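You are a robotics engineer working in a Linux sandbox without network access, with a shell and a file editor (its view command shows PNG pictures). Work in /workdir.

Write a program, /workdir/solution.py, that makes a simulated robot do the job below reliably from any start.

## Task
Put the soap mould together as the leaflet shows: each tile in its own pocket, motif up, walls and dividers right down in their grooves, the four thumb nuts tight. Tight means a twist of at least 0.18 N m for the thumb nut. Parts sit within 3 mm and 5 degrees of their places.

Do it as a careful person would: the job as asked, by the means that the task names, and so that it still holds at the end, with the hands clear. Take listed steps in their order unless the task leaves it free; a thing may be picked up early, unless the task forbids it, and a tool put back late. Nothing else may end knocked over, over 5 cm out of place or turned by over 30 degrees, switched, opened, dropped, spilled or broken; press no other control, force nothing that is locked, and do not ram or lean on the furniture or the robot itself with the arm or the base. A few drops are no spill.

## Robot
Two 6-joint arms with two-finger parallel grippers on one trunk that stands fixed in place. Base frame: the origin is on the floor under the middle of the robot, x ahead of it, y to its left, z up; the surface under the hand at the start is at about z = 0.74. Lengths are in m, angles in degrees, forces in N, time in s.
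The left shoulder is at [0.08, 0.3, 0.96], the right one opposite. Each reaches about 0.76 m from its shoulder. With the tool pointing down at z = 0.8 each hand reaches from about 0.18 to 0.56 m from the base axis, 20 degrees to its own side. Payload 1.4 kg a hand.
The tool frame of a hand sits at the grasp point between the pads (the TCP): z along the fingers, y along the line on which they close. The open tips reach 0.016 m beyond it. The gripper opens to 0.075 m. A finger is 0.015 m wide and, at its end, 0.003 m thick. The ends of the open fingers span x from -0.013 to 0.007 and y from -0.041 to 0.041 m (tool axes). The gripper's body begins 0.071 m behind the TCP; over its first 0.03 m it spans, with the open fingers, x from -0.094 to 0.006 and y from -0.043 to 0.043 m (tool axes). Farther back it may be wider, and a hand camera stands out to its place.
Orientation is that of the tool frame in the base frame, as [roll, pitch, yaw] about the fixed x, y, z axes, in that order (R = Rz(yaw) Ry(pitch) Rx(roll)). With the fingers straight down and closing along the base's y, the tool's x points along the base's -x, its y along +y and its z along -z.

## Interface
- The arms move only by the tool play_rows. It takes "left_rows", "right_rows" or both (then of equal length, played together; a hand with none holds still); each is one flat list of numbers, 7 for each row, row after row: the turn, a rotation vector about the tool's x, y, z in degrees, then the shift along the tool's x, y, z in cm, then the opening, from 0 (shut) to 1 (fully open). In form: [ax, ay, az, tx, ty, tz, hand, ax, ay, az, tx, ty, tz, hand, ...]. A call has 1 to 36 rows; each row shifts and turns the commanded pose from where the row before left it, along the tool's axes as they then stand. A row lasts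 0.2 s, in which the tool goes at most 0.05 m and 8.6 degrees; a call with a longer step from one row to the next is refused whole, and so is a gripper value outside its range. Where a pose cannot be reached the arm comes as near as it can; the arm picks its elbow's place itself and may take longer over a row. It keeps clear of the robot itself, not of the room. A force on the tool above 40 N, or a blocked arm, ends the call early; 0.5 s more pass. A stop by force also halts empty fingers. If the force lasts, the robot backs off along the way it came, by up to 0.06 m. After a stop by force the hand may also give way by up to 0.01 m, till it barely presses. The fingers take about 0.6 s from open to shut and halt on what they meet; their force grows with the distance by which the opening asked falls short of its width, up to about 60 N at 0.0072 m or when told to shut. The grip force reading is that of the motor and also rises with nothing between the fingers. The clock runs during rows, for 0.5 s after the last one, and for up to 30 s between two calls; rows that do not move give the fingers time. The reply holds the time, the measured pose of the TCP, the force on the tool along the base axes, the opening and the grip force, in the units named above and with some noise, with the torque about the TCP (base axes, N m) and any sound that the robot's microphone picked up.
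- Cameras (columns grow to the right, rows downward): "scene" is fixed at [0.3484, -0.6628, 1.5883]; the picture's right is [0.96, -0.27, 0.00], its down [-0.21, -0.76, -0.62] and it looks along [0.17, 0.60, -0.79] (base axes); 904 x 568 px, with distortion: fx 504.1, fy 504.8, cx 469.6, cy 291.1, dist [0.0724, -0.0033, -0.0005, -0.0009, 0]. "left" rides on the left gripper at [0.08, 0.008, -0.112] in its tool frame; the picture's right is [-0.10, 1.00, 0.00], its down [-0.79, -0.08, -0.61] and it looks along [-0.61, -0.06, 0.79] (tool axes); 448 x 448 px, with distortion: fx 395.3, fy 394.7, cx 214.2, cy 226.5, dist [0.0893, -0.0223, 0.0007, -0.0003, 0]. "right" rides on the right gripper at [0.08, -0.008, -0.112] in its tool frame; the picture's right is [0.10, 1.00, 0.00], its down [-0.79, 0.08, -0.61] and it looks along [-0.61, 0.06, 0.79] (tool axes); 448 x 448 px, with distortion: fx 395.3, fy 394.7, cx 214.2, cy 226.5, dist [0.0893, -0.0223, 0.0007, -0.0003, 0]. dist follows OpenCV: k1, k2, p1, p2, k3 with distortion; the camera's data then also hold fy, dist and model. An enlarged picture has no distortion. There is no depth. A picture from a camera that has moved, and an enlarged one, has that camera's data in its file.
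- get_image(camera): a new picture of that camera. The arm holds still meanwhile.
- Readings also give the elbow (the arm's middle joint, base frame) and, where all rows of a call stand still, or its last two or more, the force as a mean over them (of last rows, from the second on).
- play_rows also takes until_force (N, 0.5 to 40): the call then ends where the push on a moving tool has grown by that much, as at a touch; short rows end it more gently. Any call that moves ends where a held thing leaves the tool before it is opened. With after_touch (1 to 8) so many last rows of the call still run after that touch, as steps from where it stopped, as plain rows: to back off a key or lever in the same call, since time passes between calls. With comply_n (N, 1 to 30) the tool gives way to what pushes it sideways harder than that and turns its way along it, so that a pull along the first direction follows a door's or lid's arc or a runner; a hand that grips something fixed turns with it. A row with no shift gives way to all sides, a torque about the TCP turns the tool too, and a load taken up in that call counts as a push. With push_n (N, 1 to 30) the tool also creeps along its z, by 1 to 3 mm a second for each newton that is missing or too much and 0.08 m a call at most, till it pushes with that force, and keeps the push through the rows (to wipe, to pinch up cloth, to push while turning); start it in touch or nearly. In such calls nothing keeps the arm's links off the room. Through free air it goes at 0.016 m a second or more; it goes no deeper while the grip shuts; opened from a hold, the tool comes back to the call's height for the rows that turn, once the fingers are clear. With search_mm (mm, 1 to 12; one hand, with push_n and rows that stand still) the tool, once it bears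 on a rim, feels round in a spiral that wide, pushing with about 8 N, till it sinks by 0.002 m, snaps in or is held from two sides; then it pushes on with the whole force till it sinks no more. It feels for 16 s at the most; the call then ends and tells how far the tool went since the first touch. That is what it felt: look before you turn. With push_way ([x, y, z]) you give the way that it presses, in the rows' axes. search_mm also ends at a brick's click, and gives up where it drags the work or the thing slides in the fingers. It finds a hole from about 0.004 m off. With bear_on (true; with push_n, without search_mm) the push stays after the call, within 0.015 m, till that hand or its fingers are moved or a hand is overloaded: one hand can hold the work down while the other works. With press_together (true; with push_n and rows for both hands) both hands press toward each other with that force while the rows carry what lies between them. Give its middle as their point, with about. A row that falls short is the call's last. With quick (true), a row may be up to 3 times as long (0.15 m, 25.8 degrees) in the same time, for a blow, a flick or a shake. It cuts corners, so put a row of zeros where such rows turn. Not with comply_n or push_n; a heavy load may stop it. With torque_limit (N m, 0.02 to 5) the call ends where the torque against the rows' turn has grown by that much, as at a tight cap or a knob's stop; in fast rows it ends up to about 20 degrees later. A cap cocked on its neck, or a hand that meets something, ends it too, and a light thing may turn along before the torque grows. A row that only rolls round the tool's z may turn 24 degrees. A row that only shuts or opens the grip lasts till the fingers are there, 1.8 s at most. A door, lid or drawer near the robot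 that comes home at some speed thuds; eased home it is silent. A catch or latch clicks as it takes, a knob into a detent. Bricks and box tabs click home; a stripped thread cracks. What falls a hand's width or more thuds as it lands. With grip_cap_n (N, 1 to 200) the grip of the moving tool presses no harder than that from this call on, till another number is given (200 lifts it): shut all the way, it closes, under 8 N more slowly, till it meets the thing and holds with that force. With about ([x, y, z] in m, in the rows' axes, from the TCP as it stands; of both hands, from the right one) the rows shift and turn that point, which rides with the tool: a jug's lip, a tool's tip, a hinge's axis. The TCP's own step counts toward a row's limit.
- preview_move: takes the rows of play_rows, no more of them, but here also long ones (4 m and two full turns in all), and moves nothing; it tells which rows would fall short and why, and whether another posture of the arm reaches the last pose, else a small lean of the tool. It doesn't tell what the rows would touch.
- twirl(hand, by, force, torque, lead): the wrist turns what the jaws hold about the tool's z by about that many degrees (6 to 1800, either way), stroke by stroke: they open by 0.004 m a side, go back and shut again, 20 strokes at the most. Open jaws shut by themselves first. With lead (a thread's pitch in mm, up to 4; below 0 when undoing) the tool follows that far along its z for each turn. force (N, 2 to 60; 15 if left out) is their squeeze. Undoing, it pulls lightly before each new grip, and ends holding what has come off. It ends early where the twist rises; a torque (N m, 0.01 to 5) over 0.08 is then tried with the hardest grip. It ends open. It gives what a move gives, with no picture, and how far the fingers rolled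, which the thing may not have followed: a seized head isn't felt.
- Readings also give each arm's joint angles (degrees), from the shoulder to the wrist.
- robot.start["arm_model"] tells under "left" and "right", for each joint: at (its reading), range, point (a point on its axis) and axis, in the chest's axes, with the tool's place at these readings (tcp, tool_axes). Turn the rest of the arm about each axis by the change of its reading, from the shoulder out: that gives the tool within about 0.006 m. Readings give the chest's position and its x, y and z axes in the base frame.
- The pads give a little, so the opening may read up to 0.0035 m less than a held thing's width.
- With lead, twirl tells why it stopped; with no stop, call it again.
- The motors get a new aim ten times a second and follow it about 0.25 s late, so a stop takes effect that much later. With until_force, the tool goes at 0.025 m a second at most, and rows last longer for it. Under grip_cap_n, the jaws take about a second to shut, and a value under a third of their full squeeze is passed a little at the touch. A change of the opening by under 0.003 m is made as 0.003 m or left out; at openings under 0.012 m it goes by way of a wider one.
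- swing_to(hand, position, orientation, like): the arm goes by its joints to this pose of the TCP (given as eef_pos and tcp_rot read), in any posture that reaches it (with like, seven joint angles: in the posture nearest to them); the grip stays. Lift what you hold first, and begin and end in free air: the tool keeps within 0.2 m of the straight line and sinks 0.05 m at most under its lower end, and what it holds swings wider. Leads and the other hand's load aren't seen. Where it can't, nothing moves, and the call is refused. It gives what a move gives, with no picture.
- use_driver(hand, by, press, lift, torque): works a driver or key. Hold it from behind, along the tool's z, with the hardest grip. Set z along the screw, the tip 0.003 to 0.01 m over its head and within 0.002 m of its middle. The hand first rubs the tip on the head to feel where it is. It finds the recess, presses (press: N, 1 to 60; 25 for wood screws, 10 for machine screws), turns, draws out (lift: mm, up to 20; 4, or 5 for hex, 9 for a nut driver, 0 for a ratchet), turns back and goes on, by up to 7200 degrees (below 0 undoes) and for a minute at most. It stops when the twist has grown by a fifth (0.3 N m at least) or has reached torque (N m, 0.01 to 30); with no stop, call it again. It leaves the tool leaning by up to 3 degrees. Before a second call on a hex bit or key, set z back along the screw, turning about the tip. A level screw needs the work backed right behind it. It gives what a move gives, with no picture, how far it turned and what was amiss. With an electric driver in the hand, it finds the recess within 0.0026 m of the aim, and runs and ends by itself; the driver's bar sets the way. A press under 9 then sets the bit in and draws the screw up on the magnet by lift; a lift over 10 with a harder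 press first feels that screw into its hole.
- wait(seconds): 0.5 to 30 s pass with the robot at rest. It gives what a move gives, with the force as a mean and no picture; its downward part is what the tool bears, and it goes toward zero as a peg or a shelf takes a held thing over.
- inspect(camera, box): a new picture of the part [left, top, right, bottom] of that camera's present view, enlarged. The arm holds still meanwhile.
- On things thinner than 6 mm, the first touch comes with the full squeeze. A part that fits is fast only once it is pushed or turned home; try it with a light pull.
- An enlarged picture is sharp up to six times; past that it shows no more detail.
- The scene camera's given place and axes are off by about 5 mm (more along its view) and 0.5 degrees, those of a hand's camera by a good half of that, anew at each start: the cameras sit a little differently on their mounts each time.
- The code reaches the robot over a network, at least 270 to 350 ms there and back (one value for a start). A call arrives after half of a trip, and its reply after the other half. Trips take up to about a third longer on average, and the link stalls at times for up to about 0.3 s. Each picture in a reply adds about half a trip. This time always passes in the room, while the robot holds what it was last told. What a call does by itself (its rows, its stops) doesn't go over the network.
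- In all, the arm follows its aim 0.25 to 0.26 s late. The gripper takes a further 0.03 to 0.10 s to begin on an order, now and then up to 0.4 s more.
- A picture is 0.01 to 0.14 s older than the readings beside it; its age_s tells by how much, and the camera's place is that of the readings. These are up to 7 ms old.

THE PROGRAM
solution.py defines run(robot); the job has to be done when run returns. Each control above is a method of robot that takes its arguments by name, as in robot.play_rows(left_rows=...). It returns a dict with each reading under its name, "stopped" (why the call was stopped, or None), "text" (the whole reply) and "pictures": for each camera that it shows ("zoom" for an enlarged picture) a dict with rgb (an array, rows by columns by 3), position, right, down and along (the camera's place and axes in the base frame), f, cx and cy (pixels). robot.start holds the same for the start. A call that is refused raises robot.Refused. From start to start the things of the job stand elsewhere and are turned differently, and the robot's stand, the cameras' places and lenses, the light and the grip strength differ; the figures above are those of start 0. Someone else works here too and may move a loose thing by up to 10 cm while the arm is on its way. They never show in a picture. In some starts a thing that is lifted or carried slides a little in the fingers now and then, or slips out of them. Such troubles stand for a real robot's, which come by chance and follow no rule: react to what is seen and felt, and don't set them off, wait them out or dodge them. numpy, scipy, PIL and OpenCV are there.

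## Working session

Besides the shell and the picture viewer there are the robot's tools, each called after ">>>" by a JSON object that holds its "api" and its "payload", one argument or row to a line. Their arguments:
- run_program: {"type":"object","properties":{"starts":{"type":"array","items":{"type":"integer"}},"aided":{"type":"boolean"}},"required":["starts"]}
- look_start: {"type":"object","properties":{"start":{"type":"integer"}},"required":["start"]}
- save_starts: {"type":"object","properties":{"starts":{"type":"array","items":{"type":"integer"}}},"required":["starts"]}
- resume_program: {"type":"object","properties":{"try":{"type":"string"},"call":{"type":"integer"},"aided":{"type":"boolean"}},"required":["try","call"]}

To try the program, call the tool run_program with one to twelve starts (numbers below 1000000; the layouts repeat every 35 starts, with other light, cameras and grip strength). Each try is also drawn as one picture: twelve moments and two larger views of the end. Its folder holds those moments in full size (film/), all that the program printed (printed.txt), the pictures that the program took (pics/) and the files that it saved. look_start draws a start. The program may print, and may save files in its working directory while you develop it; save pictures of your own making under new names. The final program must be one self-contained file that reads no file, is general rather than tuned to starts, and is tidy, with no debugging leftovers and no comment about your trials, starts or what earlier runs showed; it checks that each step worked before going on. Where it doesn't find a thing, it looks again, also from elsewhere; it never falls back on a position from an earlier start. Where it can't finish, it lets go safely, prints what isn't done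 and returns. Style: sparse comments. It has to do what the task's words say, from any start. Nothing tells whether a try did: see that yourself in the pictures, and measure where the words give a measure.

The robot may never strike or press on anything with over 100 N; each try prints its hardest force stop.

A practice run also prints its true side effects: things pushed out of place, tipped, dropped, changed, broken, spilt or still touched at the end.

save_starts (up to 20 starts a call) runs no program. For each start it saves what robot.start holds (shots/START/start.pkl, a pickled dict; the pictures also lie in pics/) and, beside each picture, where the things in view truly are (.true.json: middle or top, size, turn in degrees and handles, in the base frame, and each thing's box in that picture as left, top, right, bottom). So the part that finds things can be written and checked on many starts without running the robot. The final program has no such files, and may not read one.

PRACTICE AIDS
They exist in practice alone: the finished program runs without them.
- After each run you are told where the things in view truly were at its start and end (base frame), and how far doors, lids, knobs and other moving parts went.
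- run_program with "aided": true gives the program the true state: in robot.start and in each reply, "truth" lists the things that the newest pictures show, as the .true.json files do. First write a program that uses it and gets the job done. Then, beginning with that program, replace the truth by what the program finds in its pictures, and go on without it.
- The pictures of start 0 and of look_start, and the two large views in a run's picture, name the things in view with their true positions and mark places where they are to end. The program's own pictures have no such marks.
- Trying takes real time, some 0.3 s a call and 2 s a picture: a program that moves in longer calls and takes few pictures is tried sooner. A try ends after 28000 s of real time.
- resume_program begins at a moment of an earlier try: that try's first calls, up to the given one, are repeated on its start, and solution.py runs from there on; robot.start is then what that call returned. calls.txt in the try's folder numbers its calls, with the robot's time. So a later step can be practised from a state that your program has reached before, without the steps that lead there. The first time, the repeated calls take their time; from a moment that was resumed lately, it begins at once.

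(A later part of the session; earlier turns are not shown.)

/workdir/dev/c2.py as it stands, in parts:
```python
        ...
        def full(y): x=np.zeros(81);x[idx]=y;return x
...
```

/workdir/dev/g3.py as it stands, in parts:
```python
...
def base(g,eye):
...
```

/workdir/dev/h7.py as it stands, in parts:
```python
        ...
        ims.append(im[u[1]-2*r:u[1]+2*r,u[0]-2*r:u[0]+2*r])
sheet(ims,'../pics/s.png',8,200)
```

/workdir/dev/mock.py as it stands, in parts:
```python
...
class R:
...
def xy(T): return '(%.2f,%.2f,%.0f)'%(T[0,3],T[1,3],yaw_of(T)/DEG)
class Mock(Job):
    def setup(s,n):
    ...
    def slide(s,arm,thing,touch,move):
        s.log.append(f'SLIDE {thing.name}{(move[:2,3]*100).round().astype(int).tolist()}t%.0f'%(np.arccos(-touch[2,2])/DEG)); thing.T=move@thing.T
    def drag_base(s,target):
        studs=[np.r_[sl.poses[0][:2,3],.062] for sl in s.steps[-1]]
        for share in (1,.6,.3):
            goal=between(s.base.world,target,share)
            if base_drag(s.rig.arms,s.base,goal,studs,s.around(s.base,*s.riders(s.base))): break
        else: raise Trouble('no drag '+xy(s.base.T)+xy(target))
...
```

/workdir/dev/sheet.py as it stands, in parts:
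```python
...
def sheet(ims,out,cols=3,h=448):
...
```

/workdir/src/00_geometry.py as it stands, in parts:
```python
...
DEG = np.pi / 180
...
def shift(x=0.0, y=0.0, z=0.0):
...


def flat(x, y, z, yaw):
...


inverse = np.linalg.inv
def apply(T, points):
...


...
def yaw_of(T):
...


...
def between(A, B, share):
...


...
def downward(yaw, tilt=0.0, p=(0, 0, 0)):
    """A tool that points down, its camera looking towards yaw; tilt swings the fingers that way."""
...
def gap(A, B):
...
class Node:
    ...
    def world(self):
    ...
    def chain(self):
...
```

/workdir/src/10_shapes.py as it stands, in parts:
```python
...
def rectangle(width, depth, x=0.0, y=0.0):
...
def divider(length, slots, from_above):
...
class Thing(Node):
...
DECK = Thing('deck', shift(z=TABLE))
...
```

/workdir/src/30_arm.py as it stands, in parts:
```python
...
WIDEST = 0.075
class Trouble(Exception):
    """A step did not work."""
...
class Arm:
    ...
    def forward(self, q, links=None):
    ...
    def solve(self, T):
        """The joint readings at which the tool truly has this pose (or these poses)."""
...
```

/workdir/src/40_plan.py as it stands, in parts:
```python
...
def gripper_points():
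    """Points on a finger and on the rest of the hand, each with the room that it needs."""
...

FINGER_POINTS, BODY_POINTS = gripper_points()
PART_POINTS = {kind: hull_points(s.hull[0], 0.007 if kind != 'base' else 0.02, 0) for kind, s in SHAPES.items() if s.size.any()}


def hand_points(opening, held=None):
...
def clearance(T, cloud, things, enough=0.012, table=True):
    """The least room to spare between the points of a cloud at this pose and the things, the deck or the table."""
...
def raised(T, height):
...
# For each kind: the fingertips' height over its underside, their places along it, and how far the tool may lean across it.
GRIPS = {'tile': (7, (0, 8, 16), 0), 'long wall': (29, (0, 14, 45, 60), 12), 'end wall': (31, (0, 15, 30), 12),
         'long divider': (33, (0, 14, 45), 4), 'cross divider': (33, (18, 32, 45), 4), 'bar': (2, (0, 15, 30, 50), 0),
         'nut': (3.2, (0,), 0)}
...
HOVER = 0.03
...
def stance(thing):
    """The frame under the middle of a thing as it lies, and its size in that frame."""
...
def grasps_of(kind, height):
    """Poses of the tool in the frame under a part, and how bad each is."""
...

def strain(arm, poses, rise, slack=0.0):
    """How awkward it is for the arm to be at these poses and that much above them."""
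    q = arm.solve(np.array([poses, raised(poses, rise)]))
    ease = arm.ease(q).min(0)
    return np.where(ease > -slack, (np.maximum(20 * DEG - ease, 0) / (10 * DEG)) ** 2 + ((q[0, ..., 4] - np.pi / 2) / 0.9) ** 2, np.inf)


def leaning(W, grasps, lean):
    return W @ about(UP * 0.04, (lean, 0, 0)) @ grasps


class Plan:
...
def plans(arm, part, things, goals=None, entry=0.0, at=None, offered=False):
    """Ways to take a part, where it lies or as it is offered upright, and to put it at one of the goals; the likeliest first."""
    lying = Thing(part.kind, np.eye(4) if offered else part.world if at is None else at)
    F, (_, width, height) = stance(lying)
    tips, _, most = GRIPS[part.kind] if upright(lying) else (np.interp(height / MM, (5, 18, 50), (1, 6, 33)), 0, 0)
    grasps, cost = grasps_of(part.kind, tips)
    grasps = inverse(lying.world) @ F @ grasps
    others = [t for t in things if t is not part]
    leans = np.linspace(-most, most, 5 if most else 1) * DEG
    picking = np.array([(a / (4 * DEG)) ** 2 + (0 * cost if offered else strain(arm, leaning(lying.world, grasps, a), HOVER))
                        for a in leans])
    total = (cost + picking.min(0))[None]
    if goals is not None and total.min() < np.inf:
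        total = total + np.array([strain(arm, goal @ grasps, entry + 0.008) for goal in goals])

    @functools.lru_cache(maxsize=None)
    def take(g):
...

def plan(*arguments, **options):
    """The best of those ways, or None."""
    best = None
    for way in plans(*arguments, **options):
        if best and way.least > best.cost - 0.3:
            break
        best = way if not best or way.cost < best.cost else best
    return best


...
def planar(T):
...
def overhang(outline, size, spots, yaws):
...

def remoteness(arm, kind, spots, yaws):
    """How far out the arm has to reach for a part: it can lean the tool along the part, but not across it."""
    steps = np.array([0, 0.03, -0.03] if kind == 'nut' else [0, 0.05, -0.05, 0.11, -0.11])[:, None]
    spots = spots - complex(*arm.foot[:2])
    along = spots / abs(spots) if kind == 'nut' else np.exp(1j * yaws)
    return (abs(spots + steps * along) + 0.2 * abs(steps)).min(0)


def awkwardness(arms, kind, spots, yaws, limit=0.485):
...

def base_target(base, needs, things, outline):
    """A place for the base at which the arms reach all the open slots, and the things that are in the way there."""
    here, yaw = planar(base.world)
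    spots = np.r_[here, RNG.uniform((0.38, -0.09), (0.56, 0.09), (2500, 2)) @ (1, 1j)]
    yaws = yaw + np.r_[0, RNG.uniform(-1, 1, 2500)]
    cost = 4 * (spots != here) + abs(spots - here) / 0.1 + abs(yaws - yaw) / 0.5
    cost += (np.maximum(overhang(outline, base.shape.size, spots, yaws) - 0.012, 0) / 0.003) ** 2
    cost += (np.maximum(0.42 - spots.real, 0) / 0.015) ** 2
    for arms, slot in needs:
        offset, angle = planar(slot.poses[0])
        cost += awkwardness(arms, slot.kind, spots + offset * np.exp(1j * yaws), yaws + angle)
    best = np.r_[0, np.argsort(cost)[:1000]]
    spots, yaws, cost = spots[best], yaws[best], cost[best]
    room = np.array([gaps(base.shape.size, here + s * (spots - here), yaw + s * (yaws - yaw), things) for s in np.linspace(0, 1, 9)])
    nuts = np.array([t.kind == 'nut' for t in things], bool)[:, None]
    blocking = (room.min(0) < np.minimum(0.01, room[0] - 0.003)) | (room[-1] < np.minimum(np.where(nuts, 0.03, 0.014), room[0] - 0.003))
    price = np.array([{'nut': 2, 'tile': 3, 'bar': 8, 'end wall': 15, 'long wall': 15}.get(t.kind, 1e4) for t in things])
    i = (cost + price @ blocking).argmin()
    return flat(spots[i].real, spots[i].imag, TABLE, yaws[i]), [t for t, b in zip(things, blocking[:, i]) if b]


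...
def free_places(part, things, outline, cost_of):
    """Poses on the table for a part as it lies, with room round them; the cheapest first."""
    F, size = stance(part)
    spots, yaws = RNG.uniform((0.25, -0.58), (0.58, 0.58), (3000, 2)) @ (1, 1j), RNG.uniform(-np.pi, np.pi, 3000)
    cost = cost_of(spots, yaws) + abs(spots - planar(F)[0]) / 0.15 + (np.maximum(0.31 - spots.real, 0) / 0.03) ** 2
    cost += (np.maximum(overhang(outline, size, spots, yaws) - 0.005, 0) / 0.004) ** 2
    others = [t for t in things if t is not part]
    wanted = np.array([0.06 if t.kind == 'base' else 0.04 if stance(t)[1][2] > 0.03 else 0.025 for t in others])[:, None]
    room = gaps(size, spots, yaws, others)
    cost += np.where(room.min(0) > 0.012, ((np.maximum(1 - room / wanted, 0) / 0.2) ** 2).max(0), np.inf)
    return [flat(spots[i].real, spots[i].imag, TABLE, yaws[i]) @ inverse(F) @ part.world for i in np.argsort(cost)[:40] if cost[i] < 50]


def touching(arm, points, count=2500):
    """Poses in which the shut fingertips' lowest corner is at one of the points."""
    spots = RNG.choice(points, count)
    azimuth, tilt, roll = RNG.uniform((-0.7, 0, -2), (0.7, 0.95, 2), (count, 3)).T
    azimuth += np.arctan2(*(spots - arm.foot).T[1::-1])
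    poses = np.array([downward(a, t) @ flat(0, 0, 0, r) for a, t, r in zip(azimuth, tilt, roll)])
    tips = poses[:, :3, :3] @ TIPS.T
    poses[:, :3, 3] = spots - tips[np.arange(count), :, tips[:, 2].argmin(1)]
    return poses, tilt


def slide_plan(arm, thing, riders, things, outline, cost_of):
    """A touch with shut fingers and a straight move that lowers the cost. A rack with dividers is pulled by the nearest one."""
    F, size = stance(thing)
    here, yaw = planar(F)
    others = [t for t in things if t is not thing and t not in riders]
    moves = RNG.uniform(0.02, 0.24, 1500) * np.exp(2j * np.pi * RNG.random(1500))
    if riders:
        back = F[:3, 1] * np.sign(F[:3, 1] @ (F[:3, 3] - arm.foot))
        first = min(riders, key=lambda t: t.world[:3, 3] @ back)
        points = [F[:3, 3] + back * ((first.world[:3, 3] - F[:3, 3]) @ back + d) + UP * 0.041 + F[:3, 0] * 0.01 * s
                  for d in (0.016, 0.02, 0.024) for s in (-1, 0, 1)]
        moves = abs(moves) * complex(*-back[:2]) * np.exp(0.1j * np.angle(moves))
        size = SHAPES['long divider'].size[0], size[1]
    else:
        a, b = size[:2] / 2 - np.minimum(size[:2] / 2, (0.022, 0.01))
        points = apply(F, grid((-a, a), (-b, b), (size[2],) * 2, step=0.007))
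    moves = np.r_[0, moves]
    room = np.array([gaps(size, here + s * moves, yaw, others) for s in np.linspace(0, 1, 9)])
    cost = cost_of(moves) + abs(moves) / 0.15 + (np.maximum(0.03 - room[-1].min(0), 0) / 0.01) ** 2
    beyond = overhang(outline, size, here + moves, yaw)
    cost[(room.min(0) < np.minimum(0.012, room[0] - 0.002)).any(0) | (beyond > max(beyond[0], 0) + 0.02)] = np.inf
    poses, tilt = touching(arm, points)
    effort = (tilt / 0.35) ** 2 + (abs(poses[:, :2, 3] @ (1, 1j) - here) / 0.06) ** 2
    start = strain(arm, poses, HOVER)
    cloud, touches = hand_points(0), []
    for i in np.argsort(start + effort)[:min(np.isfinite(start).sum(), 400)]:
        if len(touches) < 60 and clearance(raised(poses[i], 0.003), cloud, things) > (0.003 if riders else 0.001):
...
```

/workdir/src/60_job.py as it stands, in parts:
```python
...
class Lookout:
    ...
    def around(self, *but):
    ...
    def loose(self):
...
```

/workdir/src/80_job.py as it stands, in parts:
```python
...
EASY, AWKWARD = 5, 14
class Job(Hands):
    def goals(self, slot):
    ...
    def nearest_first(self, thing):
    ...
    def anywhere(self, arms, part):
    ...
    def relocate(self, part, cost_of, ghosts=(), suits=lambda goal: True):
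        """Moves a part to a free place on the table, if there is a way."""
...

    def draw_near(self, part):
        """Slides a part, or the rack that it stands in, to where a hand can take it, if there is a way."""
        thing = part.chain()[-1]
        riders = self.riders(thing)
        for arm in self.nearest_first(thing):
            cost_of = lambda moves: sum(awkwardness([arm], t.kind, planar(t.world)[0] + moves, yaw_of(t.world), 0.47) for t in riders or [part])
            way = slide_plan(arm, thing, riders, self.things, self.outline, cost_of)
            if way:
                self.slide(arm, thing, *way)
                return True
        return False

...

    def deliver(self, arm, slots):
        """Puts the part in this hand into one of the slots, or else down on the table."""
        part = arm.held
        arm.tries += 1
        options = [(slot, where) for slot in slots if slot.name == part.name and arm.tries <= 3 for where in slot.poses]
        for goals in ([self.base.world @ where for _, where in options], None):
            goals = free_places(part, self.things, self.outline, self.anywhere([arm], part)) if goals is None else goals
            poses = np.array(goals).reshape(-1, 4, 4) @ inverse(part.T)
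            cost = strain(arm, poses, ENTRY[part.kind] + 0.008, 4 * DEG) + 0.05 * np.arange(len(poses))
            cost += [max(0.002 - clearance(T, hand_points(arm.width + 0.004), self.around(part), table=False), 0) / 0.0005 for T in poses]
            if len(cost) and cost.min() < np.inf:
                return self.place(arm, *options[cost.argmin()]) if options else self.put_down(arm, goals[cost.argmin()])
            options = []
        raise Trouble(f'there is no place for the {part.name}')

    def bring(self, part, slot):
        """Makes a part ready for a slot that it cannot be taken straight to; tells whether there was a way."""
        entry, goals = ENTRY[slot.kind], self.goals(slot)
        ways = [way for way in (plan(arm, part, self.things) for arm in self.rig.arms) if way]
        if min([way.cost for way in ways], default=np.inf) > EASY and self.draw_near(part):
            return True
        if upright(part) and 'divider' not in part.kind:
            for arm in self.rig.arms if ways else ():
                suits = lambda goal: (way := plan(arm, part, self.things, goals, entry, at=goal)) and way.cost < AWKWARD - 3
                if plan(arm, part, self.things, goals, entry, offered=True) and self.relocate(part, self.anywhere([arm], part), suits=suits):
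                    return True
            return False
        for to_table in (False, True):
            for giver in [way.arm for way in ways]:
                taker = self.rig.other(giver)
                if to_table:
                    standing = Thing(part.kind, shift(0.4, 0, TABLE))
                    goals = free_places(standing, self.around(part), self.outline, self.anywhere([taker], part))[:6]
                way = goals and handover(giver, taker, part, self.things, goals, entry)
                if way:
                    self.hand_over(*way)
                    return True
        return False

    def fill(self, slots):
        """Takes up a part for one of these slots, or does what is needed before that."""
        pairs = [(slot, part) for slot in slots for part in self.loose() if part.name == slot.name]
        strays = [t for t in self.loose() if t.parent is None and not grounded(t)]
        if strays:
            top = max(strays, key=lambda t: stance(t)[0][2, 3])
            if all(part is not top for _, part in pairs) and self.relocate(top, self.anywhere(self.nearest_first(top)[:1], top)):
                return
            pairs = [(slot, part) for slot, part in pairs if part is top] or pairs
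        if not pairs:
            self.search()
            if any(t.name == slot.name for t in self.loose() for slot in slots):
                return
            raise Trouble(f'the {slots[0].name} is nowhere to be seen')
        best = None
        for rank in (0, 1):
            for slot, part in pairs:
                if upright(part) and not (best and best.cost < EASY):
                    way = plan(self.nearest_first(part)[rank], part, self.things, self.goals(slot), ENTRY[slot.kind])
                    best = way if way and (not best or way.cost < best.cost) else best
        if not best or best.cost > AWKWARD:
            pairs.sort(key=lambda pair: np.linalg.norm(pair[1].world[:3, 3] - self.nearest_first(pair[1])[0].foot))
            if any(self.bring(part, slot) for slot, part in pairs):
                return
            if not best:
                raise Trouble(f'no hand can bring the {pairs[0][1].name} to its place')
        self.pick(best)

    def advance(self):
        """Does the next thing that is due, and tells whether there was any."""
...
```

```bash
cd /workdir && python - <<'EOF'
s=open('src/40_plan.py').read()
a=s.index("def remoteness("); b=s.index("def base_target(")
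s=s[:a]+'''def awkwardness(arms, kind, spots, yaws, limit=0.48):
    """How hard it is to reach a part at these places: the tool can lean out along the part, but not across it."""
    out = np.array([spots - complex(*arm.foot[:2]) for arm in arms])
    gain = 0.035 if kind == 'nut' else 0.14 * abs(np.cos(np.angle(out) - yaws)) ** 1.3
    return (np.maximum((abs(out) - gain).min(0) - limit, 0) / 0.012) ** 2


'''+s[b:]
open('src/40_plan.py','w').write(s)
EOF
cd dev && cat > m2.py <<'EOF'
from mock import *
import mock
def upto(n):
    j=Mock(R(n)); j.setup(n)
    try:
        for i in range(90):
            if not j.advance(): break
    except Trouble as e: print(n,e,' '.join(j.log))
    return j
def why(j,arm,p):
    g,c=grasps_of(p.kind,GRIPS[p.kind][0]); most=GRIPS[p.kind][2]
    for lean in {-most,0,most}:
        T=leaning(p.world,g,lean*DEG); st=strain(arm,T,HOVER); hd=(np.arctan2(-T[:,1,0],-T[:,0,0])/DEG).round(-1)
        for h in (0,1):
            k=np.flatnonzero(np.isfinite(st)&((np.arange(len(g))>=len(g)//2)==h))
            w=p.shape.size[1]
            deck=[clearance(arm.forward(arm.solve(T[i])),hand_points(w+.018),[],table=False) for i in k]; oth=[clearance(T[i],hand_points(w+.006),j.around(p),table=False) for i in k]
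            print('  ',p.name,xy(p.world),'lean',lean,'half',h,'reach',len(k),'deck ok',sum(np.array(deck)>0),'others ok',sum(np.array(oth)>0))
if __name__=='__main__':
  for n in (6,8):
    j=upto(n)
    for p in j.loose():
        if p.kind=='long wall': why(j,j.rig.left,p)
    for s in j.steps[1]:
        if not s.part: print(xy(j.goals(s)[0]),[np.isfinite(x).sum() for x in np.split(strain(j.rig.left,j.goals(s)[0]@grasps_of('long wall',29)[0],.079),2)])
EOF
python m2.py
```

```text
6 no hand can bring the long wall to its place PUT long wall(0.26,-0.19,-60):0 PUT end wall(0.35,0.15,-116):0 PUT nut(0.54,-0.34,-107):0 PUT nut(0.32,-0.45,141):0 BASE(0.47,-0.17,8)>(0.41,-0.08,-1) yR2 oR2 pR3 tR3 pR3 bR2 lR1 SLIDE long wall[-1, -2]t1
   long wall (0.20,0.11,-95) lean 0 half 0 reach 105 deck ok 0 others ok 0
   long wall (0.20,0.11,-95) lean 0 half 1 reach 16 deck ok 0 others ok 0
   long wall (0.20,0.11,-95) lean -12 half 0 reach 105 deck ok 0 others ok 0
   long wall (0.20,0.11,-95) lean -12 half 1 reach 21 deck ok 0 others ok 0
   long wall (0.20,0.11,-95) lean 12 half 0 reach 99 deck ok 0 others ok 0
   long wall (0.20,0.11,-95) lean 12 half 1 reach 12 deck ok 0 others ok 0
(0.41,-0.16,-1) [np.int64(14), np.int64(6)]
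8 no hand can bring the long wall to its place BASE(0.46,-0.05,86)>(0.45,-0.02,95) yR2 oR2 pR2 tR2 PUT blue(0.26,-0.17,55):0 bL6 PUT purple(0.30,-0.23,-66):0 pR3 lL1
   long wall (0.22,0.18,-93) lean 0 half 0 reach 105 deck ok 0 others ok 0
   long wall (0.22,0.18,-93) lean 0 half 1 reach 42 deck ok 0 others ok 0
   long wall (0.22,0.18,-93) lean -12 half 0 reach 105 deck ok 19 others ok 22
   long wall (0.22,0.18,-93) lean -12 half 1 reach 50 deck ok 18 others ok 21
   long wall (0.22,0.18,-93) lean 12 half 0 reach 102 deck ok 0 others ok 0
   long wall (0.22,0.18,-93) lean 12 half 1 reach 35 deck ok 0 others ok 0
(0.53,-0.02,95) [np.int64(4), np.int64(22)]
```

```bash
cd /workdir && python - <<'EOF'
def sub(f,a,b):
    s=open(f).read(); assert s.count(a)==1,(f,a,s.count(a)); open(f,'w').write(s.replace(a,b))
f='src/40_plan.py'
s=open(f).read()
a=s.index("def strain("); b=s.index("def leaning(")
s=s[:a]+'''def off_deck(poses, margin):
    """Whether the hand stays that far from the front of the robot's deck at these poses."""
    front, top = apply(DECK.world, DECK.shape.boxes[0, :, 1])[::2]
    good = np.ones(poses.shape[:-2], bool)
    near = poses[..., 0, 3] < front + 0.24
    x, z = np.moveaxis(poses[near][:, ::2, :3].astype(np.float32) @ OUTER_POINTS[:, :3].T + poses[near][:, ::2, 3:], 1, 0)
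    good[near] = (np.maximum(x - front, z - top) - OUTER_POINTS[:, 3]).min(1, initial=1) > margin
    return good


def strain(arm, poses, rise, slack=0.0):
    """How awkward it is for the arm to be at these poses and that much above them."""
    q = arm.solve(np.array([poses, raised(poses, rise)]))
    ease = arm.ease(q).min(0)
    good = (ease > -slack) & off_deck(poses, -0.1 * slack) & off_deck(arm.forward(q[0]), -0.004 - 0.1 * slack)
    return np.where(good, (np.maximum(20 * DEG - ease, 0) / (10 * DEG)) ** 2 + ((q[0, ..., 4] - np.pi / 2) / 0.9) ** 2, np.inf)


'''+s[b:]
a=s.index("    leans = np.linspace(-most"); b=s.index("def plan(*arg")
s=s[:a]+'''    leans = np.arange(-most, most + 1, 4) * DEG if not offered else np.zeros(1)
    poses = np.array([leaning(lying.world, grasps, lean) for lean in leans])
    total = (cost + (leans[:, None] / (7 * DEG)) ** 2 + (0 if offered else strain(arm, poses, HOVER)))[None]
    if goals is not None and total.min() < np.inf:
        total = total + strain(arm, np.array(goals)[:, None] @ grasps, entry + 0.008)[:, None]

    @functools.lru_cache(maxsize=None)
    def take(l, g):
        options = []
        for spare in np.array([0.018, 0.011, 0.006]) if not offered else ():
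            opening = min(width + spare + 0.02 * abs(leans[l]), WIDEST)
            cloud = hand_points(opening)
            if clearance(poses[l, g], hand_points(opening + 0.02), [lying], table=False) < 0.001 or clearance(poses[l, g], cloud, []) < 0:
                break
            options.append((min(clearance(poses[l, g], cloud, others, table=False), spare / 2 - 0.0005), opening))
            if options[-1][0] > 0.005:
                break
        return (1, min(width + 0.022, WIDEST)) if offered else max(options, default=(-1, 0))

    @functools.lru_cache(maxsize=None)
    def give(k, g):
        return 1 if goals is None else clearance(goals[k] @ grasps[g], hand_points(width + 0.003), others, table=False)

    for k, l, g in zip(*np.unravel_index(np.argsort(total, None)[:np.isfinite(total).sum()], total.shape)):
        room, opening = take(l, g)
        if room > 0.0003 and give(k, g) > 0:
            crowding = (max(0.005 - room, 0) / 0.002) ** 2 + (max(0.003 - give(k, g), 0) / 0.0015) ** 2
            yield Plan(arm, part, grasps[g], leans[l], width, opening, goals and goals[k], total[k, l, g], total[k, l, g] + crowding)
        if take.cache_info().misses + give.cache_info().misses > 1200:
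            return


'''+s[b:]
open(f,'w').write(s)
sub(f,"'long wall': (29, (0, 14, 45, 60), 12), 'end wall': (31, (0, 15, 30), 12)","'long wall': (29, (0, 14, 45, 60), 24), 'end wall': (31, (0, 15, 30), 20)")
sub(f,"FINGER_POINTS, BODY_POINTS = gripper_points()\n","FINGER_POINTS, BODY_POINTS = gripper_points()\nOUTER_POINTS = BODY_POINTS[(abs(BODY_POINTS[:, 1]) > 0.047) | (BODY_POINTS[:, 0] > 0.09) | (BODY_POINTS[:, 3] > 0.01)].astype(np.float32)\n")
sub(f,"(np.maximum(0.31 - spots.real, 0) / 0.03) ** 2","(np.maximum(0.34 - spots.real, 0) / 0.03) ** 2")
sub('src/80_job.py',"        if min([way.cost for way in ways], default=np.inf) > EASY and self.draw_near(part):","        steady = part.parent is self.rack or stance(part)[1][2] < 0.03\n        if steady and min([way.cost for way in ways], default=np.inf) > EASY and self.draw_near(part):")
EOF
cd dev && export OMP_NUM_THREADS=1 && (timeout 550 python mock.py $(seq 0 17) > /tmp/m1.txt 2>&1 &  timeout 550 python mock.py $(seq 18 34) > /tmp/m2.txt 2>&1; wait); cat /tmp/m1.txt /tmp/m2.txt | sed -E 's/ [a-z][LR][0-4](\/[0-9]+)?\b//g; s/PUT nut\([^)]*\):[0-9]/N/g'
```

```text
0 OK 4s N N N BASE(0.47,0.01,-91)>(0.44,0.03,-85) SLIDE rack[-9, 2]t19 SLIDE rack[9, -2]t5 SLIDE bar[-12, -15]t26 rack 3
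1 FAIL no hand can bring the cross divider to its place 3s N N BASE(0.47,-0.07,-98)>(0.44,-0.03,-83) rack 0
2 OK 4s PUT purple(0.36,-0.20,139):0 N N N BASE(0.52,0.04,-90)>(0.45,0.00,-82) cL13 SLIDE rack[-12, 2]t30 SLIDE rack[8, -2]t6 SLIDE rack[3, 0]t13 SLIDE bar[-13, -5]t20 rack 1
3 OK 4s PUT long wall(0.43,0.25,97):0 N N N N BASE(0.63,-0.09,-146)>(0.43,-0.06,-91) lL5 SLIDE rack[-17, -1]t17 SLIDE rack[12, 0]t5 SLIDE rack[5, 0]t9 bR10 SLIDE bar[-8, 0]t9 rack 5
4 OK 3s BASE(0.47,-0.03,54)>(0.45,-0.02,92) PUT blue(0.35,-0.23,-70):0 PUT purple(0.32,-0.25,-56):1 cL8 rack 0
5 OK 3s N N N N BASE(0.53,-0.06,168)>(0.42,-0.03,-177) cL7 SLIDE rack[-9, 3]t23 SLIDE rack[9, -3]t4 bR5 rack 2
6 FAIL no hand can bring the bar to its place 4s PUT long wall(0.46,0.10,84):9 eR6 SLIDE rack[-7, 1]t14 SLIDE rack[7, -1]t5 rack 4
7 OK 3s PUT purple(0.32,-0.24,-90):0 PUT blue(0.29,-0.25,104):0 rack 0
8 OK 4s BASE(0.46,-0.05,86)>(0.44,-0.01,90) PUT blue(0.37,-0.24,-60):0 PUT purple(0.31,-0.21,135):0 PUT orange(0.32,-0.24,119):0 PUT long wall(0.31,-0.24,111):13 SLIDE bar[-6, 0]t10 rack 0
9 FAIL no hand can bring the nut to its place 5s N N N BASE(0.48,-0.01,172)>(0.42,-0.01,-175) eL7 cL7 SLIDE bar[-18, 6]t33 rack 0
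10 OK 3s BASE(0.45,-0.02,-97)>(0.44,0.01,-87) PUT blue(0.34,-0.22,109):3 PUT yellow(0.32,-0.22,87):0 SLIDE bar[-7, -3]t14 rack 0
11 FAIL no hand can bring the bar to its place 4s N N N BASE(0.48,-0.05,-87)>(0.42,-0.04,-88) cL5 SLIDE bar[-10, -1]t26 SLIDE bar[-10, -17]t35 rack 0
12 OK 4s PUT yellow(0.42,-0.21,-17):0 N N N N BASE(0.57,-0.09,-24)>(0.42,-0.01,-0) SLIDE rack[-12, 1]t25 SLIDE rack[7, -1]t10 SLIDE rack[4, 0]t16 bR6 rack 5
13 FAIL no hand can bring the cross divider to its place 5s PUT purple(0.38,-0.19,1):0 N N N N BASE(0.58,0.02,-9)>(0.42,0.01,-4) rack 0
14 FAIL no hand can bring the cross divider to its place 3s PUT teal(0.39,-0.16,10):0 N N N BASE(0.46,0.08,-89)>(0.41,0.06,-84) yR6 rack 0
15 OK 4s N N N BASE(0.50,-0.03,-177)>(0.41,-0.02,-177) SLIDE rack[-9, -3]t19 SLIDE rack[8, 3]t7 bR5 SLIDE bar[-15, -1]t23 rack 3
16 OK 4s PUT end wall(0.42,0.19,-71):0 N N N N BASE(0.48,-0.15,-180)>(0.42,-0.05,-176) PUT blue(0.34,-0.24,110):0 PUT end wall(0.40,0.20,131):4 SLIDE bar[-9, 1]t21 rack 0
17 OK 3s PUT purple(0.34,-0.24,170):0 N N BASE(0.57,-0.03,93)>(0.45,-0.02,92) lL5 SLIDE rack[-9, 1]t19 SLIDE rack[9, -1]t7 bR12 rack 4
18 OK 6s N N N N BASE(0.54,0.03,-88)>(0.45,0.01,-89) PUT teal(0.38,-0.21,-52):4 SLIDE pink[-13, -4]t21 SLIDE rack[-14, -6]t13 SLIDE rack[11, 7]t6 SLIDE rack[2, -2]t14 SLIDE bar[-8, -18]t46 SLIDE bar[-8, -3]t17 bR11 rack 3
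19 OK 5s PUT bar(0.55,-0.46,-154):1 N N N N BASE(0.69,-0.01,94)>(0.46,-0.01,93) oR8 lL5 cL6 SLIDE rack[-10, -1]t29 SLIDE rack[9, 0]t4 SLIDE bar[-19, 4]t42 N rack 18
20 FAIL no hand can bring the cross divider to its place 3s N N N N BASE(0.57,0.03,-95)>(0.44,0.02,-87) SLIDE rack[-4, 0]t22 rack 42
21 FAIL no hand can bring the bar to its place 6s N N N N BASE(0.54,0.04,-91)>(0.47,0.02,-91) lL6 lL10 SLIDE rack[-12, -2]t22 SLIDE rack[10, 0]t2 SLIDE rack[2, 2]t13 bR6 SLIDE bar[-7, 5]t51 SLIDE bar[-4, 4]t29 rack 1
22 OK 3s PUT teal(0.36,-0.26,-80):0 N BASE(0.51,0.09,-105)>(0.43,0.01,-92) yR9 SLIDE bar[-10, -1]t15 bR5 rack 0
23 FAIL no hand can bring the nut to its place 7s N N BASE(0.45,-0.11,94)>(0.39,-0.08,81) PUT purple(0.31,-0.28,-56):0 PUT blue(0.28,-0.27,-84):0 lL5 SLIDE bar[-12, 4]t28 rack 0
24 FAIL no hand can bring the nut to its place 5s pR5 PUT yellow(0.37,-0.21,128):0 bR5 SLIDE nut[-1, 2]t32 rack 0
25 OK 5s N N N N BASE(0.53,-0.07,-96)>(0.42,-0.05,-90) SLIDE rack[-20, 1]t22 SLIDE rack[12, 0]t0 SLIDE rack[5, -1]t12 SLIDE rack[2, 0]t21 bR5 SLIDE bar[-20, -13]t47 rack 2
26 FAIL no hand can bring the cross divider to its place 5s N N N N BASE(0.60,0.02,-134)>(0.43,0.01,-87) SLIDE rack[-3, -1]t12 rack 32
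27 OK 2s N N N N BASE(0.60,0.01,-96)>(0.43,-0.02,-86) bR10 rack 0
28 OK 3s PUT purple(0.55,-0.19,-157):0 N N BASE(0.50,0.04,80)>(0.44,0.02,91) PUT blue(0.33,-0.24,135):0 eL5 SLIDE bar[-14, -5]t23 nR5/222 rack 0
29 FAIL no hand can bring the cross divider to its place 3s N N N N BASE(0.51,-0.06,-90)>(0.42,-0.04,-91) SLIDE rack[-10, 1]t21 rack 96
30 OK 3s PUT purple(0.35,-0.20,-45):0 PUT yellow(0.33,-0.21,-41):1 lL5 SLIDE bar[-7, -21]t21 rack 0
31 OK 5s N N N N BASE(0.55,-0.08,-1)>(0.42,-0.07,3) SLIDE rack[-13, 4]t21 SLIDE rack[9, -3]t6 SLIDE rack[4, -1]t11 SLIDE bar[-3, 2]t9 SLIDE bar[-21, -4]t49 rack 1
32 OK 3s PUT teal(0.51,-0.19,-174):0 N N N N BASE(0.62,0.03,84)>(0.44,0.01,92) cL5 SLIDE bar[-8, 2]t11 SLIDE bar[-18, 0]t31 rack 0
33 OK 3s N BASE(0.47,0.04,-98)>(0.43,0.02,-92) SLIDE rack[-7, 2]t16 SLIDE rack[6, -1]t6 SLIDE bar[-13, -19]t20 rack 9
34 OK 2s N N N BASE(0.50,0.06,-6)>(0.41,0.07,-7) rack 0
```

```bash
cd /workdir/dev && cat > m3.py <<'EOF'
from m2 import *
def draw(j,n,S=400):
    W=np.full((290,500,3),255,np.uint8); P=lambda z:(int(250-z.imag*S),int(345-z.real*S))
    poly=lambda z,c: cv2.polylines(W,[np.array([P(p) for p in z])],True,c)
    for sg in (1,-1): poly(.06+.3j*sg+.5*np.exp(1j*np.linspace(-1.5,1.5,30)),(200,200,255))
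    poly(j.outline,(200,255,200)); poly([.176-.46j,.176+.46j],(0,0,0))
    for t in j.things:
        if t.parent is not j.base:
            F,s=stance(t); poly(apply(F,np.c_[rectangle(*s[:2]),np.zeros(4)])[:,:2]@(1,1j),(0,0,255) if t.kind=='nut' else (0,0,0))
    cv2.putText(W,str(n),(5,25),0,.7,(255,0,0)); return W
if __name__=='__main__':
    import io,contextlib; ims=[]
    for n in map(int,sys.argv[1:]):
        with contextlib.redirect_stdout(io.StringIO()): j=upto(n)
        ims.append(draw(j,n))
    sheet(ims,'../pics/s.png',3,290)
EOF
python m3.py 1 13 14 20 26 29 6 11 21 9 23 24
```

```text
(no output)
```

View /workdir/pics/s.png

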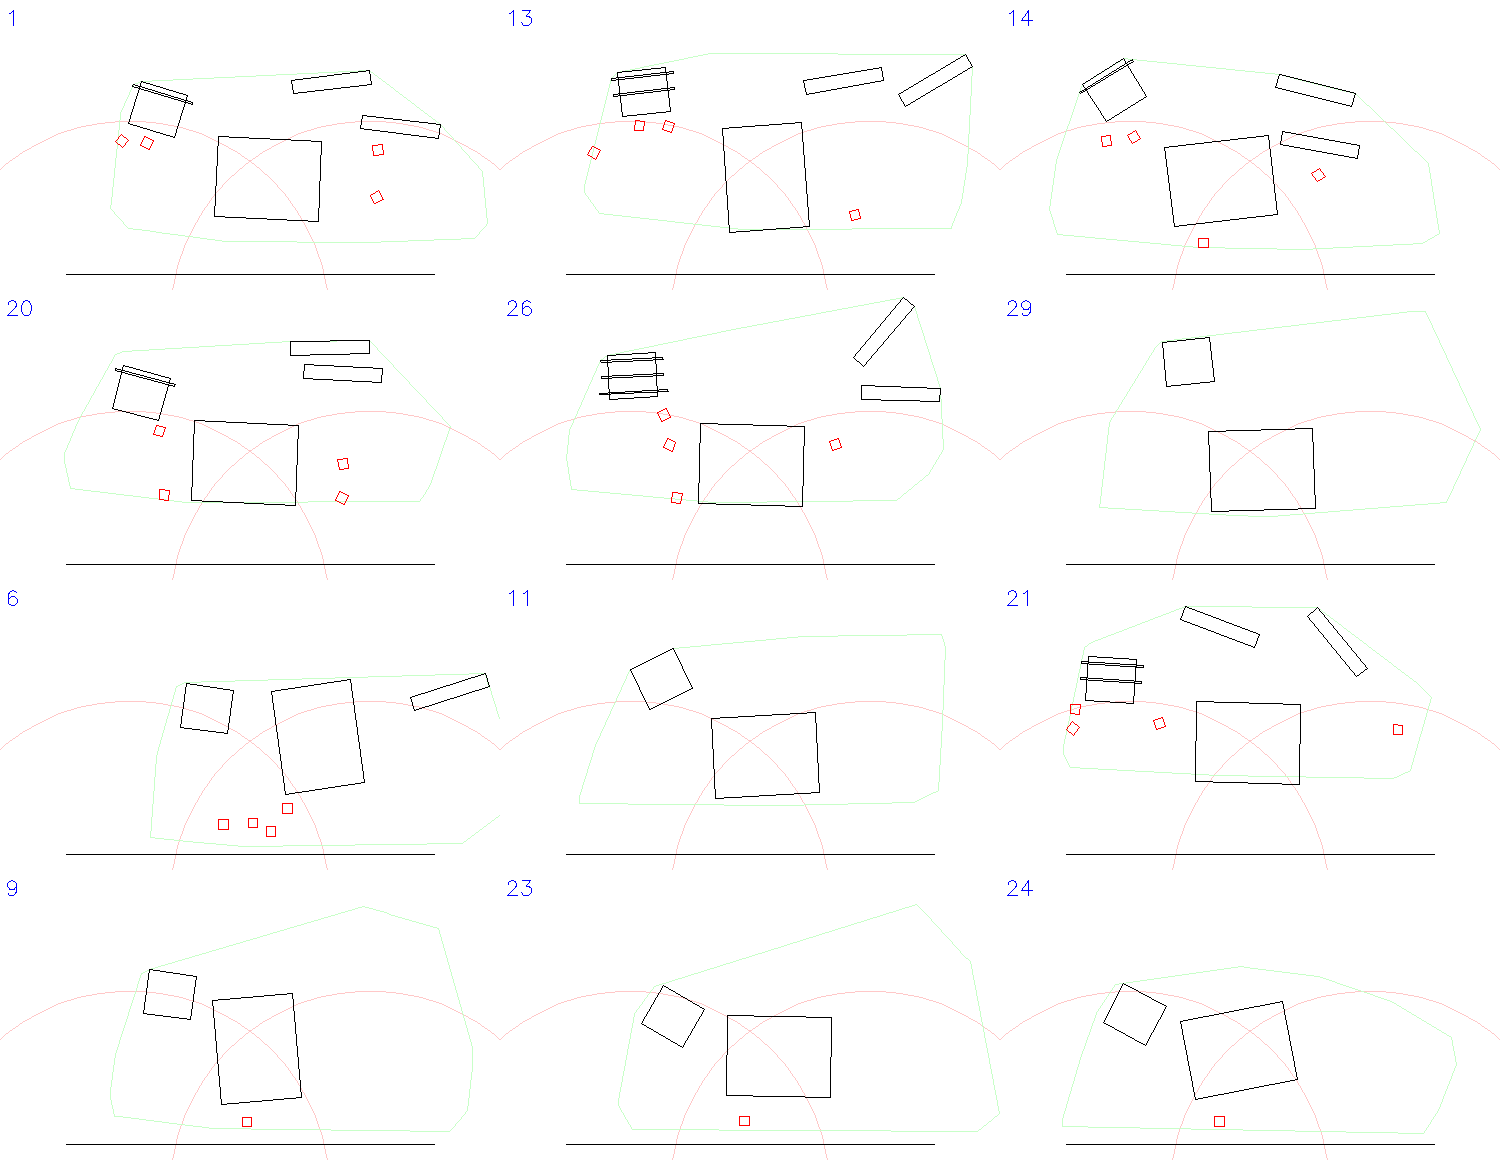

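```bash
cd /workdir && python - <<'EOF'
def sub(f,a,b):
    s=open(f).read(); assert s.count(a)==1,(f,a,s.count(a)); open(f,'w').write(s.replace(a,b))
f='src/40_plan.py'
sub(f,"""    return (np.maximum((abs(out) - gain).min(0) - limit, 0) / 0.012) ** 2
""","""    return (np.maximum((abs(out) - gain).min(0) - limit, 0) / 0.012) ** 2


def trouble_of_moving(things):
    return np.array([1e4 if t.parent else {'nut': 2, 'tile': 3, 'bar': 8, 'end wall': 15, 'long wall': 15}.get(t.kind, 1e4) for t in things])
""")
sub(f,"""    for arms, slot in needs:
        offset, angle = planar(slot.poses[0])
        cost += awkwardness(arms, slot.kind, spots + offset * np.exp(1j * yaws), yaws + angle)
""","""    for slot, detours in needs:
        offset, angle = planar(slot.poses[0])
        hard = {arm: awkwardness([arm], slot.kind, spots + offset * np.exp(1j * yaws), yaws + angle) for arm in detours}
        cost += np.min([hard[arm] + 5 * np.maximum(hard[arm] - 7, 0) + detours[arm] for arm in detours], 0)
""")
sub(f,"""    nuts = np.array([t.kind == 'nut' for t in things], bool)[:, None]
    blocking = (room.min(0) < np.minimum(0.01, room[0] - 0.003)) | (room[-1] < np.minimum(np.where(nuts, 0.03, 0.014), room[0] - 0.003))
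    price = np.array([{'nut': 2, 'tile': 3, 'bar': 8, 'end wall': 15, 'long wall': 15}.get(t.kind, 1e4) for t in things])
    i = (cost + price @ blocking).argmin()
""","""    blocking = (room.min(0) < np.minimum(0.01, room[0] - 0.003)) | (room[-1] < np.minimum(0.014, room[0] - 0.003))
    i = (cost + trouble_of_moving(things) @ blocking).argmin()
""")
s=open(f).read()
a=s.index("    cost = cost_of(moves) + abs(moves)"); 
s=s[:a]+'''    blocking = room.min(0) < np.minimum(0.012, room[0] - 0.002)
    crowding = np.where(blocking, 0, np.maximum(0.03 - room[-1], 0) / 0.01).max(0) ** 2
    cost = cost_of(moves) + abs(moves) / 0.15 + crowding + trouble_of_moving(others) @ blocking
    beyond = overhang(outline, size, here + moves, yaw)
    cost[beyond > max(beyond[0], 0) + 0.02] = np.inf
    poses, tilt = touching(arm, points)
    start = strain(arm, poses, 0.02)
    effort = (tilt / 0.35) ** 2 + (abs(poses[:, :2, 3] @ (1, 1j) - here) / 0.06) ** 2
    good = np.argsort(start + effort)[:min(np.isfinite(start).sum(), 900)]
    poses, start, effort, cloud = poses[good], start[good], effort[good], hand_points(0)
    free = functools.lru_cache(None)(lambda i: clearance(raised(poses[i], 0.003), cloud, things) > (0.003 if riders else 0.001))
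    better = [k for k in np.argsort(cost) if cost[k] < 0.8 * cost[0] - 0.5]
    for k in [better[int(rank) - 1] for rank in np.unique(np.geomspace(1, len(better), 30).round())] if better and len(good) else ():
        ways = np.array([shift(s * moves[k].real, s * moves[k].imag) @ poses for s in (0.25, 0.5, 0.75, 1)])
        total = np.maximum(strain(arm, ways[1::2], 0.02).max(0), start) + effort
        staying = [t for t, b in zip(others, blocking[:, k]) if not b]
        for i in itertools.islice(filter(free, np.argsort(total)[:np.isfinite(total).sum()]), 12):
            if all(clearance(T, cloud, staying, table=False) > 0.004 for T in ways[:, i]):
                return inverse(thing.world) @ poses[i], shift(moves[k].real, moves[k].imag), [t for t in others if t not in staying]
    return None

'''
s=s.replace("def touching(arm, points, count=2500):","def touching(arm, points, count=5000):")
s=s.replace('''    poses = np.array([downward(a, t) @ flat(0, 0, 0, r) for a, t, r in zip(azimuth, tilt, roll)])
''','''    poses = np.array([downward(a, t) @ flat(0, 0, 0, r) for a, t, r in zip(azimuth, tilt, roll)])
''')
s=s.replace('''"""A touch with shut fingers and a straight move that lowers the cost. A rack with dividers is pulled by the nearest one."""''','''"""A touch with shut fingers, a straight move that lowers the cost, and what is in its way. A rack is pulled by a divider."""''')
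open(f,'w').write(s)
f='src/80_job.py'
s=open(f).read()
a=s.index("    def draw_near("); b=s.index("    def deliver(")
s=s[:a]+'''    def clear_away(self, parts, ghosts):
        """Moves parts out of the way of these shapes, and if possible also out of the rack's way."""
        lane = complex(*self.rack.world[:2, 3]) - np.linspace(0.05, 0.2, 4)[:, None]
        for part in parts:
            reach = self.anywhere(self.nearest_first(part)[:1], part)
            if not self.relocate(part, lambda spots, yaws: reach(spots, yaws) + 3 * (abs(spots - lane).min(0) < 0.11), ghosts):
                return False
        return True

    def shove(self, thing, cost_of):
        """Slides a thing to a place where it costs less, if there is a way."""
        riders = self.riders(thing)
        for arm in self.nearest_first(thing):
            way = slide_plan(arm, thing, riders, self.things, self.outline, lambda moves: cost_of(arm, moves))
            if way:
                touch, move, blockers = way
                ghosts = [Thing(t.kind, between(np.eye(4), move, s) @ t.world) for t in [thing] + riders for s in (0.33, 0.67, 1)]
                if self.clear_away(blockers, ghosts):
                    self.slide(arm, thing, touch, move)
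                    return True
        return False

    def draw_near(self, part):
        """Slides a part, or the rack that it stands in, to where a hand can take it, if there is a way."""
        wanted = self.riders(self.rack) if part.parent else [part]
        return self.shove(part.chain()[-1], lambda arm, moves: sum(
            awkwardness([arm], t.kind, planar(t.world)[0] + moves, yaw_of(t.world), 0.47) for t in wanted))

    def return_rack(self):
        for _ in range(4 if self.rack_home is not None and self.rack in self.things else 0):
            off = planar(self.rack.T)[0] - planar(self.rack_home)[0]
            if abs(off) < 0.025 or not self.shove(self.rack, lambda arm, moves: (abs(off + moves) / 0.005) ** 2):
                return

    def arrange(self):
        """Takes the base to where the arms reach all that is left to do, and moves the nuts that the mould would shut in."""
        for _ in range(4):
            needs = []
            for slot in [s for s in self.slots if not s.done]:
                sides = {self.nearest_first(t)[0] for t in self.loose() if t.name == slot.name and slot.kind != 'nut'}
                needs.append((slot, {arm: 12 * bool(sides and arm not in sides) for arm in self.rig.arms}))
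            target, blockers = base_target(self.base, needs, self.around(self.base, *self.riders(self.base)), self.outline)
            mould = [Thing('base', target)] + [Thing(slot.kind, target @ slot.poses[0]) for slot in self.slots]
            for nut in [t for t in self.loose() if t.kind == 'nut' and t not in blockers]:
                ways = (plan(arm, nut, mould + [t for t in self.loose() if t.kind == 'nut']) for arm in self.nearest_first(nut))
                blockers += [nut] * (not any(way and way.cost < EASY for way in ways))
            if self.clear_away(blockers, [Thing('base', between(self.base.world, target, share)) for share in (0.33, 0.67, 1)]):
                if gap(target, self.base.world)[0] < 1e-6:
                    return
                self.drag_base(target)

'''+s[b:]
s=s.replace("""            if not best:
                raise Trouble(f'no hand""","""            if not best:
                self.arranged = None
                raise Trouble(f'no hand""")
open(f,'w').write(s)
EOF
cd dev && export OMP_NUM_THREADS=1 && (timeout 550 python mock.py $(seq 0 17) > /tmp/m1.txt 2>&1 &  timeout 550 python mock.py $(seq 18 34) > /tmp/m2.txt 2>&1; wait); cat /tmp/m1.txt /tmp/m2.txt | sed -E 's/ [a-z][LR][0-6](\/[0-9]+)?\b//g; s/PUT nut\([^)]*\):[0-9]/N/g; s/PUT ([a-z ]*)\([^)]*\)/P \1/g; s/BASE\([^)]*\)/B/g; s/SLIDE /S/g'
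```

```text
0 OK 6s N N B>(0.44,0.01,-89) Srack[-9, 2]t18 Srack[9, -2]t1 Sbar[-13, -17]t22 rack 2
1 OK 5s N N N B>(0.41,-0.06,-92) Srack[-8, 4]t19 Srack[9, -4]t6 Sbar[-11, -13]t20 rack 6
2 OK 5s P purple:0 N N B>(0.45,0.03,-89) Srack[-12, 2]t21 Srack[11, -3]t13 Sbar[-13, -5]t22 rack 4
3 OK 5s P long wall:0 N N N N B>(0.43,-0.06,-94) B>(0.42,-0.06,-89) B>(0.43,-0.04,-90) Srack[-21, -1]t16 Srack[21, 1]t10 bR10 Sbar[-8, 3]t8 rack 6
4 OK 7s B>(0.43,-0.02,92) P blue:0 Spurple[0, 2]t4 P purple:3 pL8 cL7 rack 0
5 OK 4s N N N N B>(0.41,-0.04,-178) B>(0.42,-0.04,-180) cL7 Srack[-10, 4]t21 Srack[10, -5]t5 rack 9
6 OK 4s P long wall:8 P end wall:0 N N N N B>(0.38,-0.07,-6) Spurple[-1, -2]t0 lL10 cR10 rack 0
7 OK 3s P purple:0 P blue:0 rack 0
8 OK 5s B>(0.43,-0.02,92) P blue:0 P purple:0 P orange:0 P long wall:13 Sbar[-6, -1]t9 rack 0
9 OK 4s N N N N B>(0.42,-0.02,-178) eL10 cL7 Sbar[-18, 4]t33 rack 0
10 OK 4s B>(0.44,-0.00,-88) P blue:3 P yellow:0 Sbar[-7, -1]t15 rack 0
11 OK 4s N N N B>(0.42,-0.02,-87) Sbar[-11, -1]t24 N Sbar[-11, -21]t35 rack 0
12 OK 4s P yellow:0 N N N N B>(0.42,-0.03,4) N Srack[-17, -2]t24 Srack[15, 4]t15 Srack[2, -1]t18 rack 3
13 OK 4s P purple:0 N N N N B>(0.42,-0.01,-3) N N Srack[-13, -1]t17 Srack[13, 1]t12 Sbar[-12, -4]t18 rack 2
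14 OK 4s N N N B>(0.41,0.07,-85) P yellow:0 N Srack[-9, -3]t24 Srack[9, 3]t13 bR9 rack 7
15 OK 4s N N B>(0.42,-0.03,-179) Srack[-9, -2]t19 Srack[10, 3]t7 Sbar[-14, -4]t23 rack 9
16 OK 4s P end wall:0 N N N N B>(0.41,-0.04,-174) P blue:0 P end wall:0 Sbar[-9, -4]t24 rack 0
17 OK 3s P purple:0 N N B>(0.44,-0.01,97) Srack[-10, 2]t20 Srack[10, -2]t6 bR12 rack 4
18 OK 6s N N N N B>(0.45,0.01,-89) P teal:4 Spink[-13, -4]t17 Srack[-14, -4]t14 Srack[14, 4]t10 Sbar[-9, -20]t45 N Sbar[-5, -11]t15 rack 10
19 OK 6s P bar:1 N N N N B>(0.46,-0.01,94) oR8 Srack[-10, -1]t25 Srack[11, 1]t8 Sbar[-18, 7]t39 N rack 2
20 OK 5s N N N N B>(0.43,0.01,-88) N Srack[-12, 3]t19 Srack[12, -3]t10 Sbar[-12, -2]t18 Sbar[-18, -6]t33 rack 10
21 FAIL no hand can bring the bar to its place 6s N N N N B>(0.46,0.04,-92) lL10 N Srack[-21, -5]t21 Srack[19, 6]t6 Sbar[-5, 6]t43 Sbar[-6, 3]t34 rack 17
22 OK 5s P teal:0 N B>(0.42,0.01,-94) Sbar[-10, -3]t13 rack 0
23 OK 9s N B>(0.41,-0.08,85) P purple:0 P blue:0 Sbar[-11, 6]t26 rack 0
24 OK 3s N N P yellow:0 rack 0
25 OK 6s N N N N B>(0.45,-0.03,-82) B>(0.43,-0.04,-89) N Srack[-17, 6]t22 Srack[14, -6]t14 Srack[3, 0]t19 Sbar[-18, -14]t48 rack 1
26 OK 4s N N N N B>(0.42,-0.02,-90) Srack[-16, 2]t11 Srack[15, -1]t10 Sbar[-7, 1]t6 Sbar[-13, -1]t32 rack 11
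27 OK 4s N N B>(0.45,-0.02,-86) Sbar[-1, -2]t16 rack 0
28 OK 5s P purple:0 N B>(0.45,0.02,90) P blue:0 Sbar[-14, -5]t22 N rack 0
29 FAIL no hand can bring the cross divider to its place 4s N B>(0.45,-0.03,-85) eL7 Srack[-9, 2]t26 rack 91
30 OK 4s P purple:0 P yellow:1 Sbar[-7, -21]t17 rack 0
31 FAIL no hand can bring the cross divider to its place 4s P long wall:0 N N N N B>(0.44,-0.09,-55) N B>(0.42,-0.06,-89) Srack[-4, 1]t22 rack 36
32 OK 4s P teal:0 N N N B>(0.45,0.01,89) Sbar[-8, 0]t10 Sbar[-17, -3]t30 rack 0
33 OK 3s N B>(0.44,0.02,-87) Srack[-7, 2]t17 Srack[7, -1]t1 Sbar[-10, -16]t17 rack 9
34 OK 3s N N N B>(0.41,0.06,-9) rack 0
```

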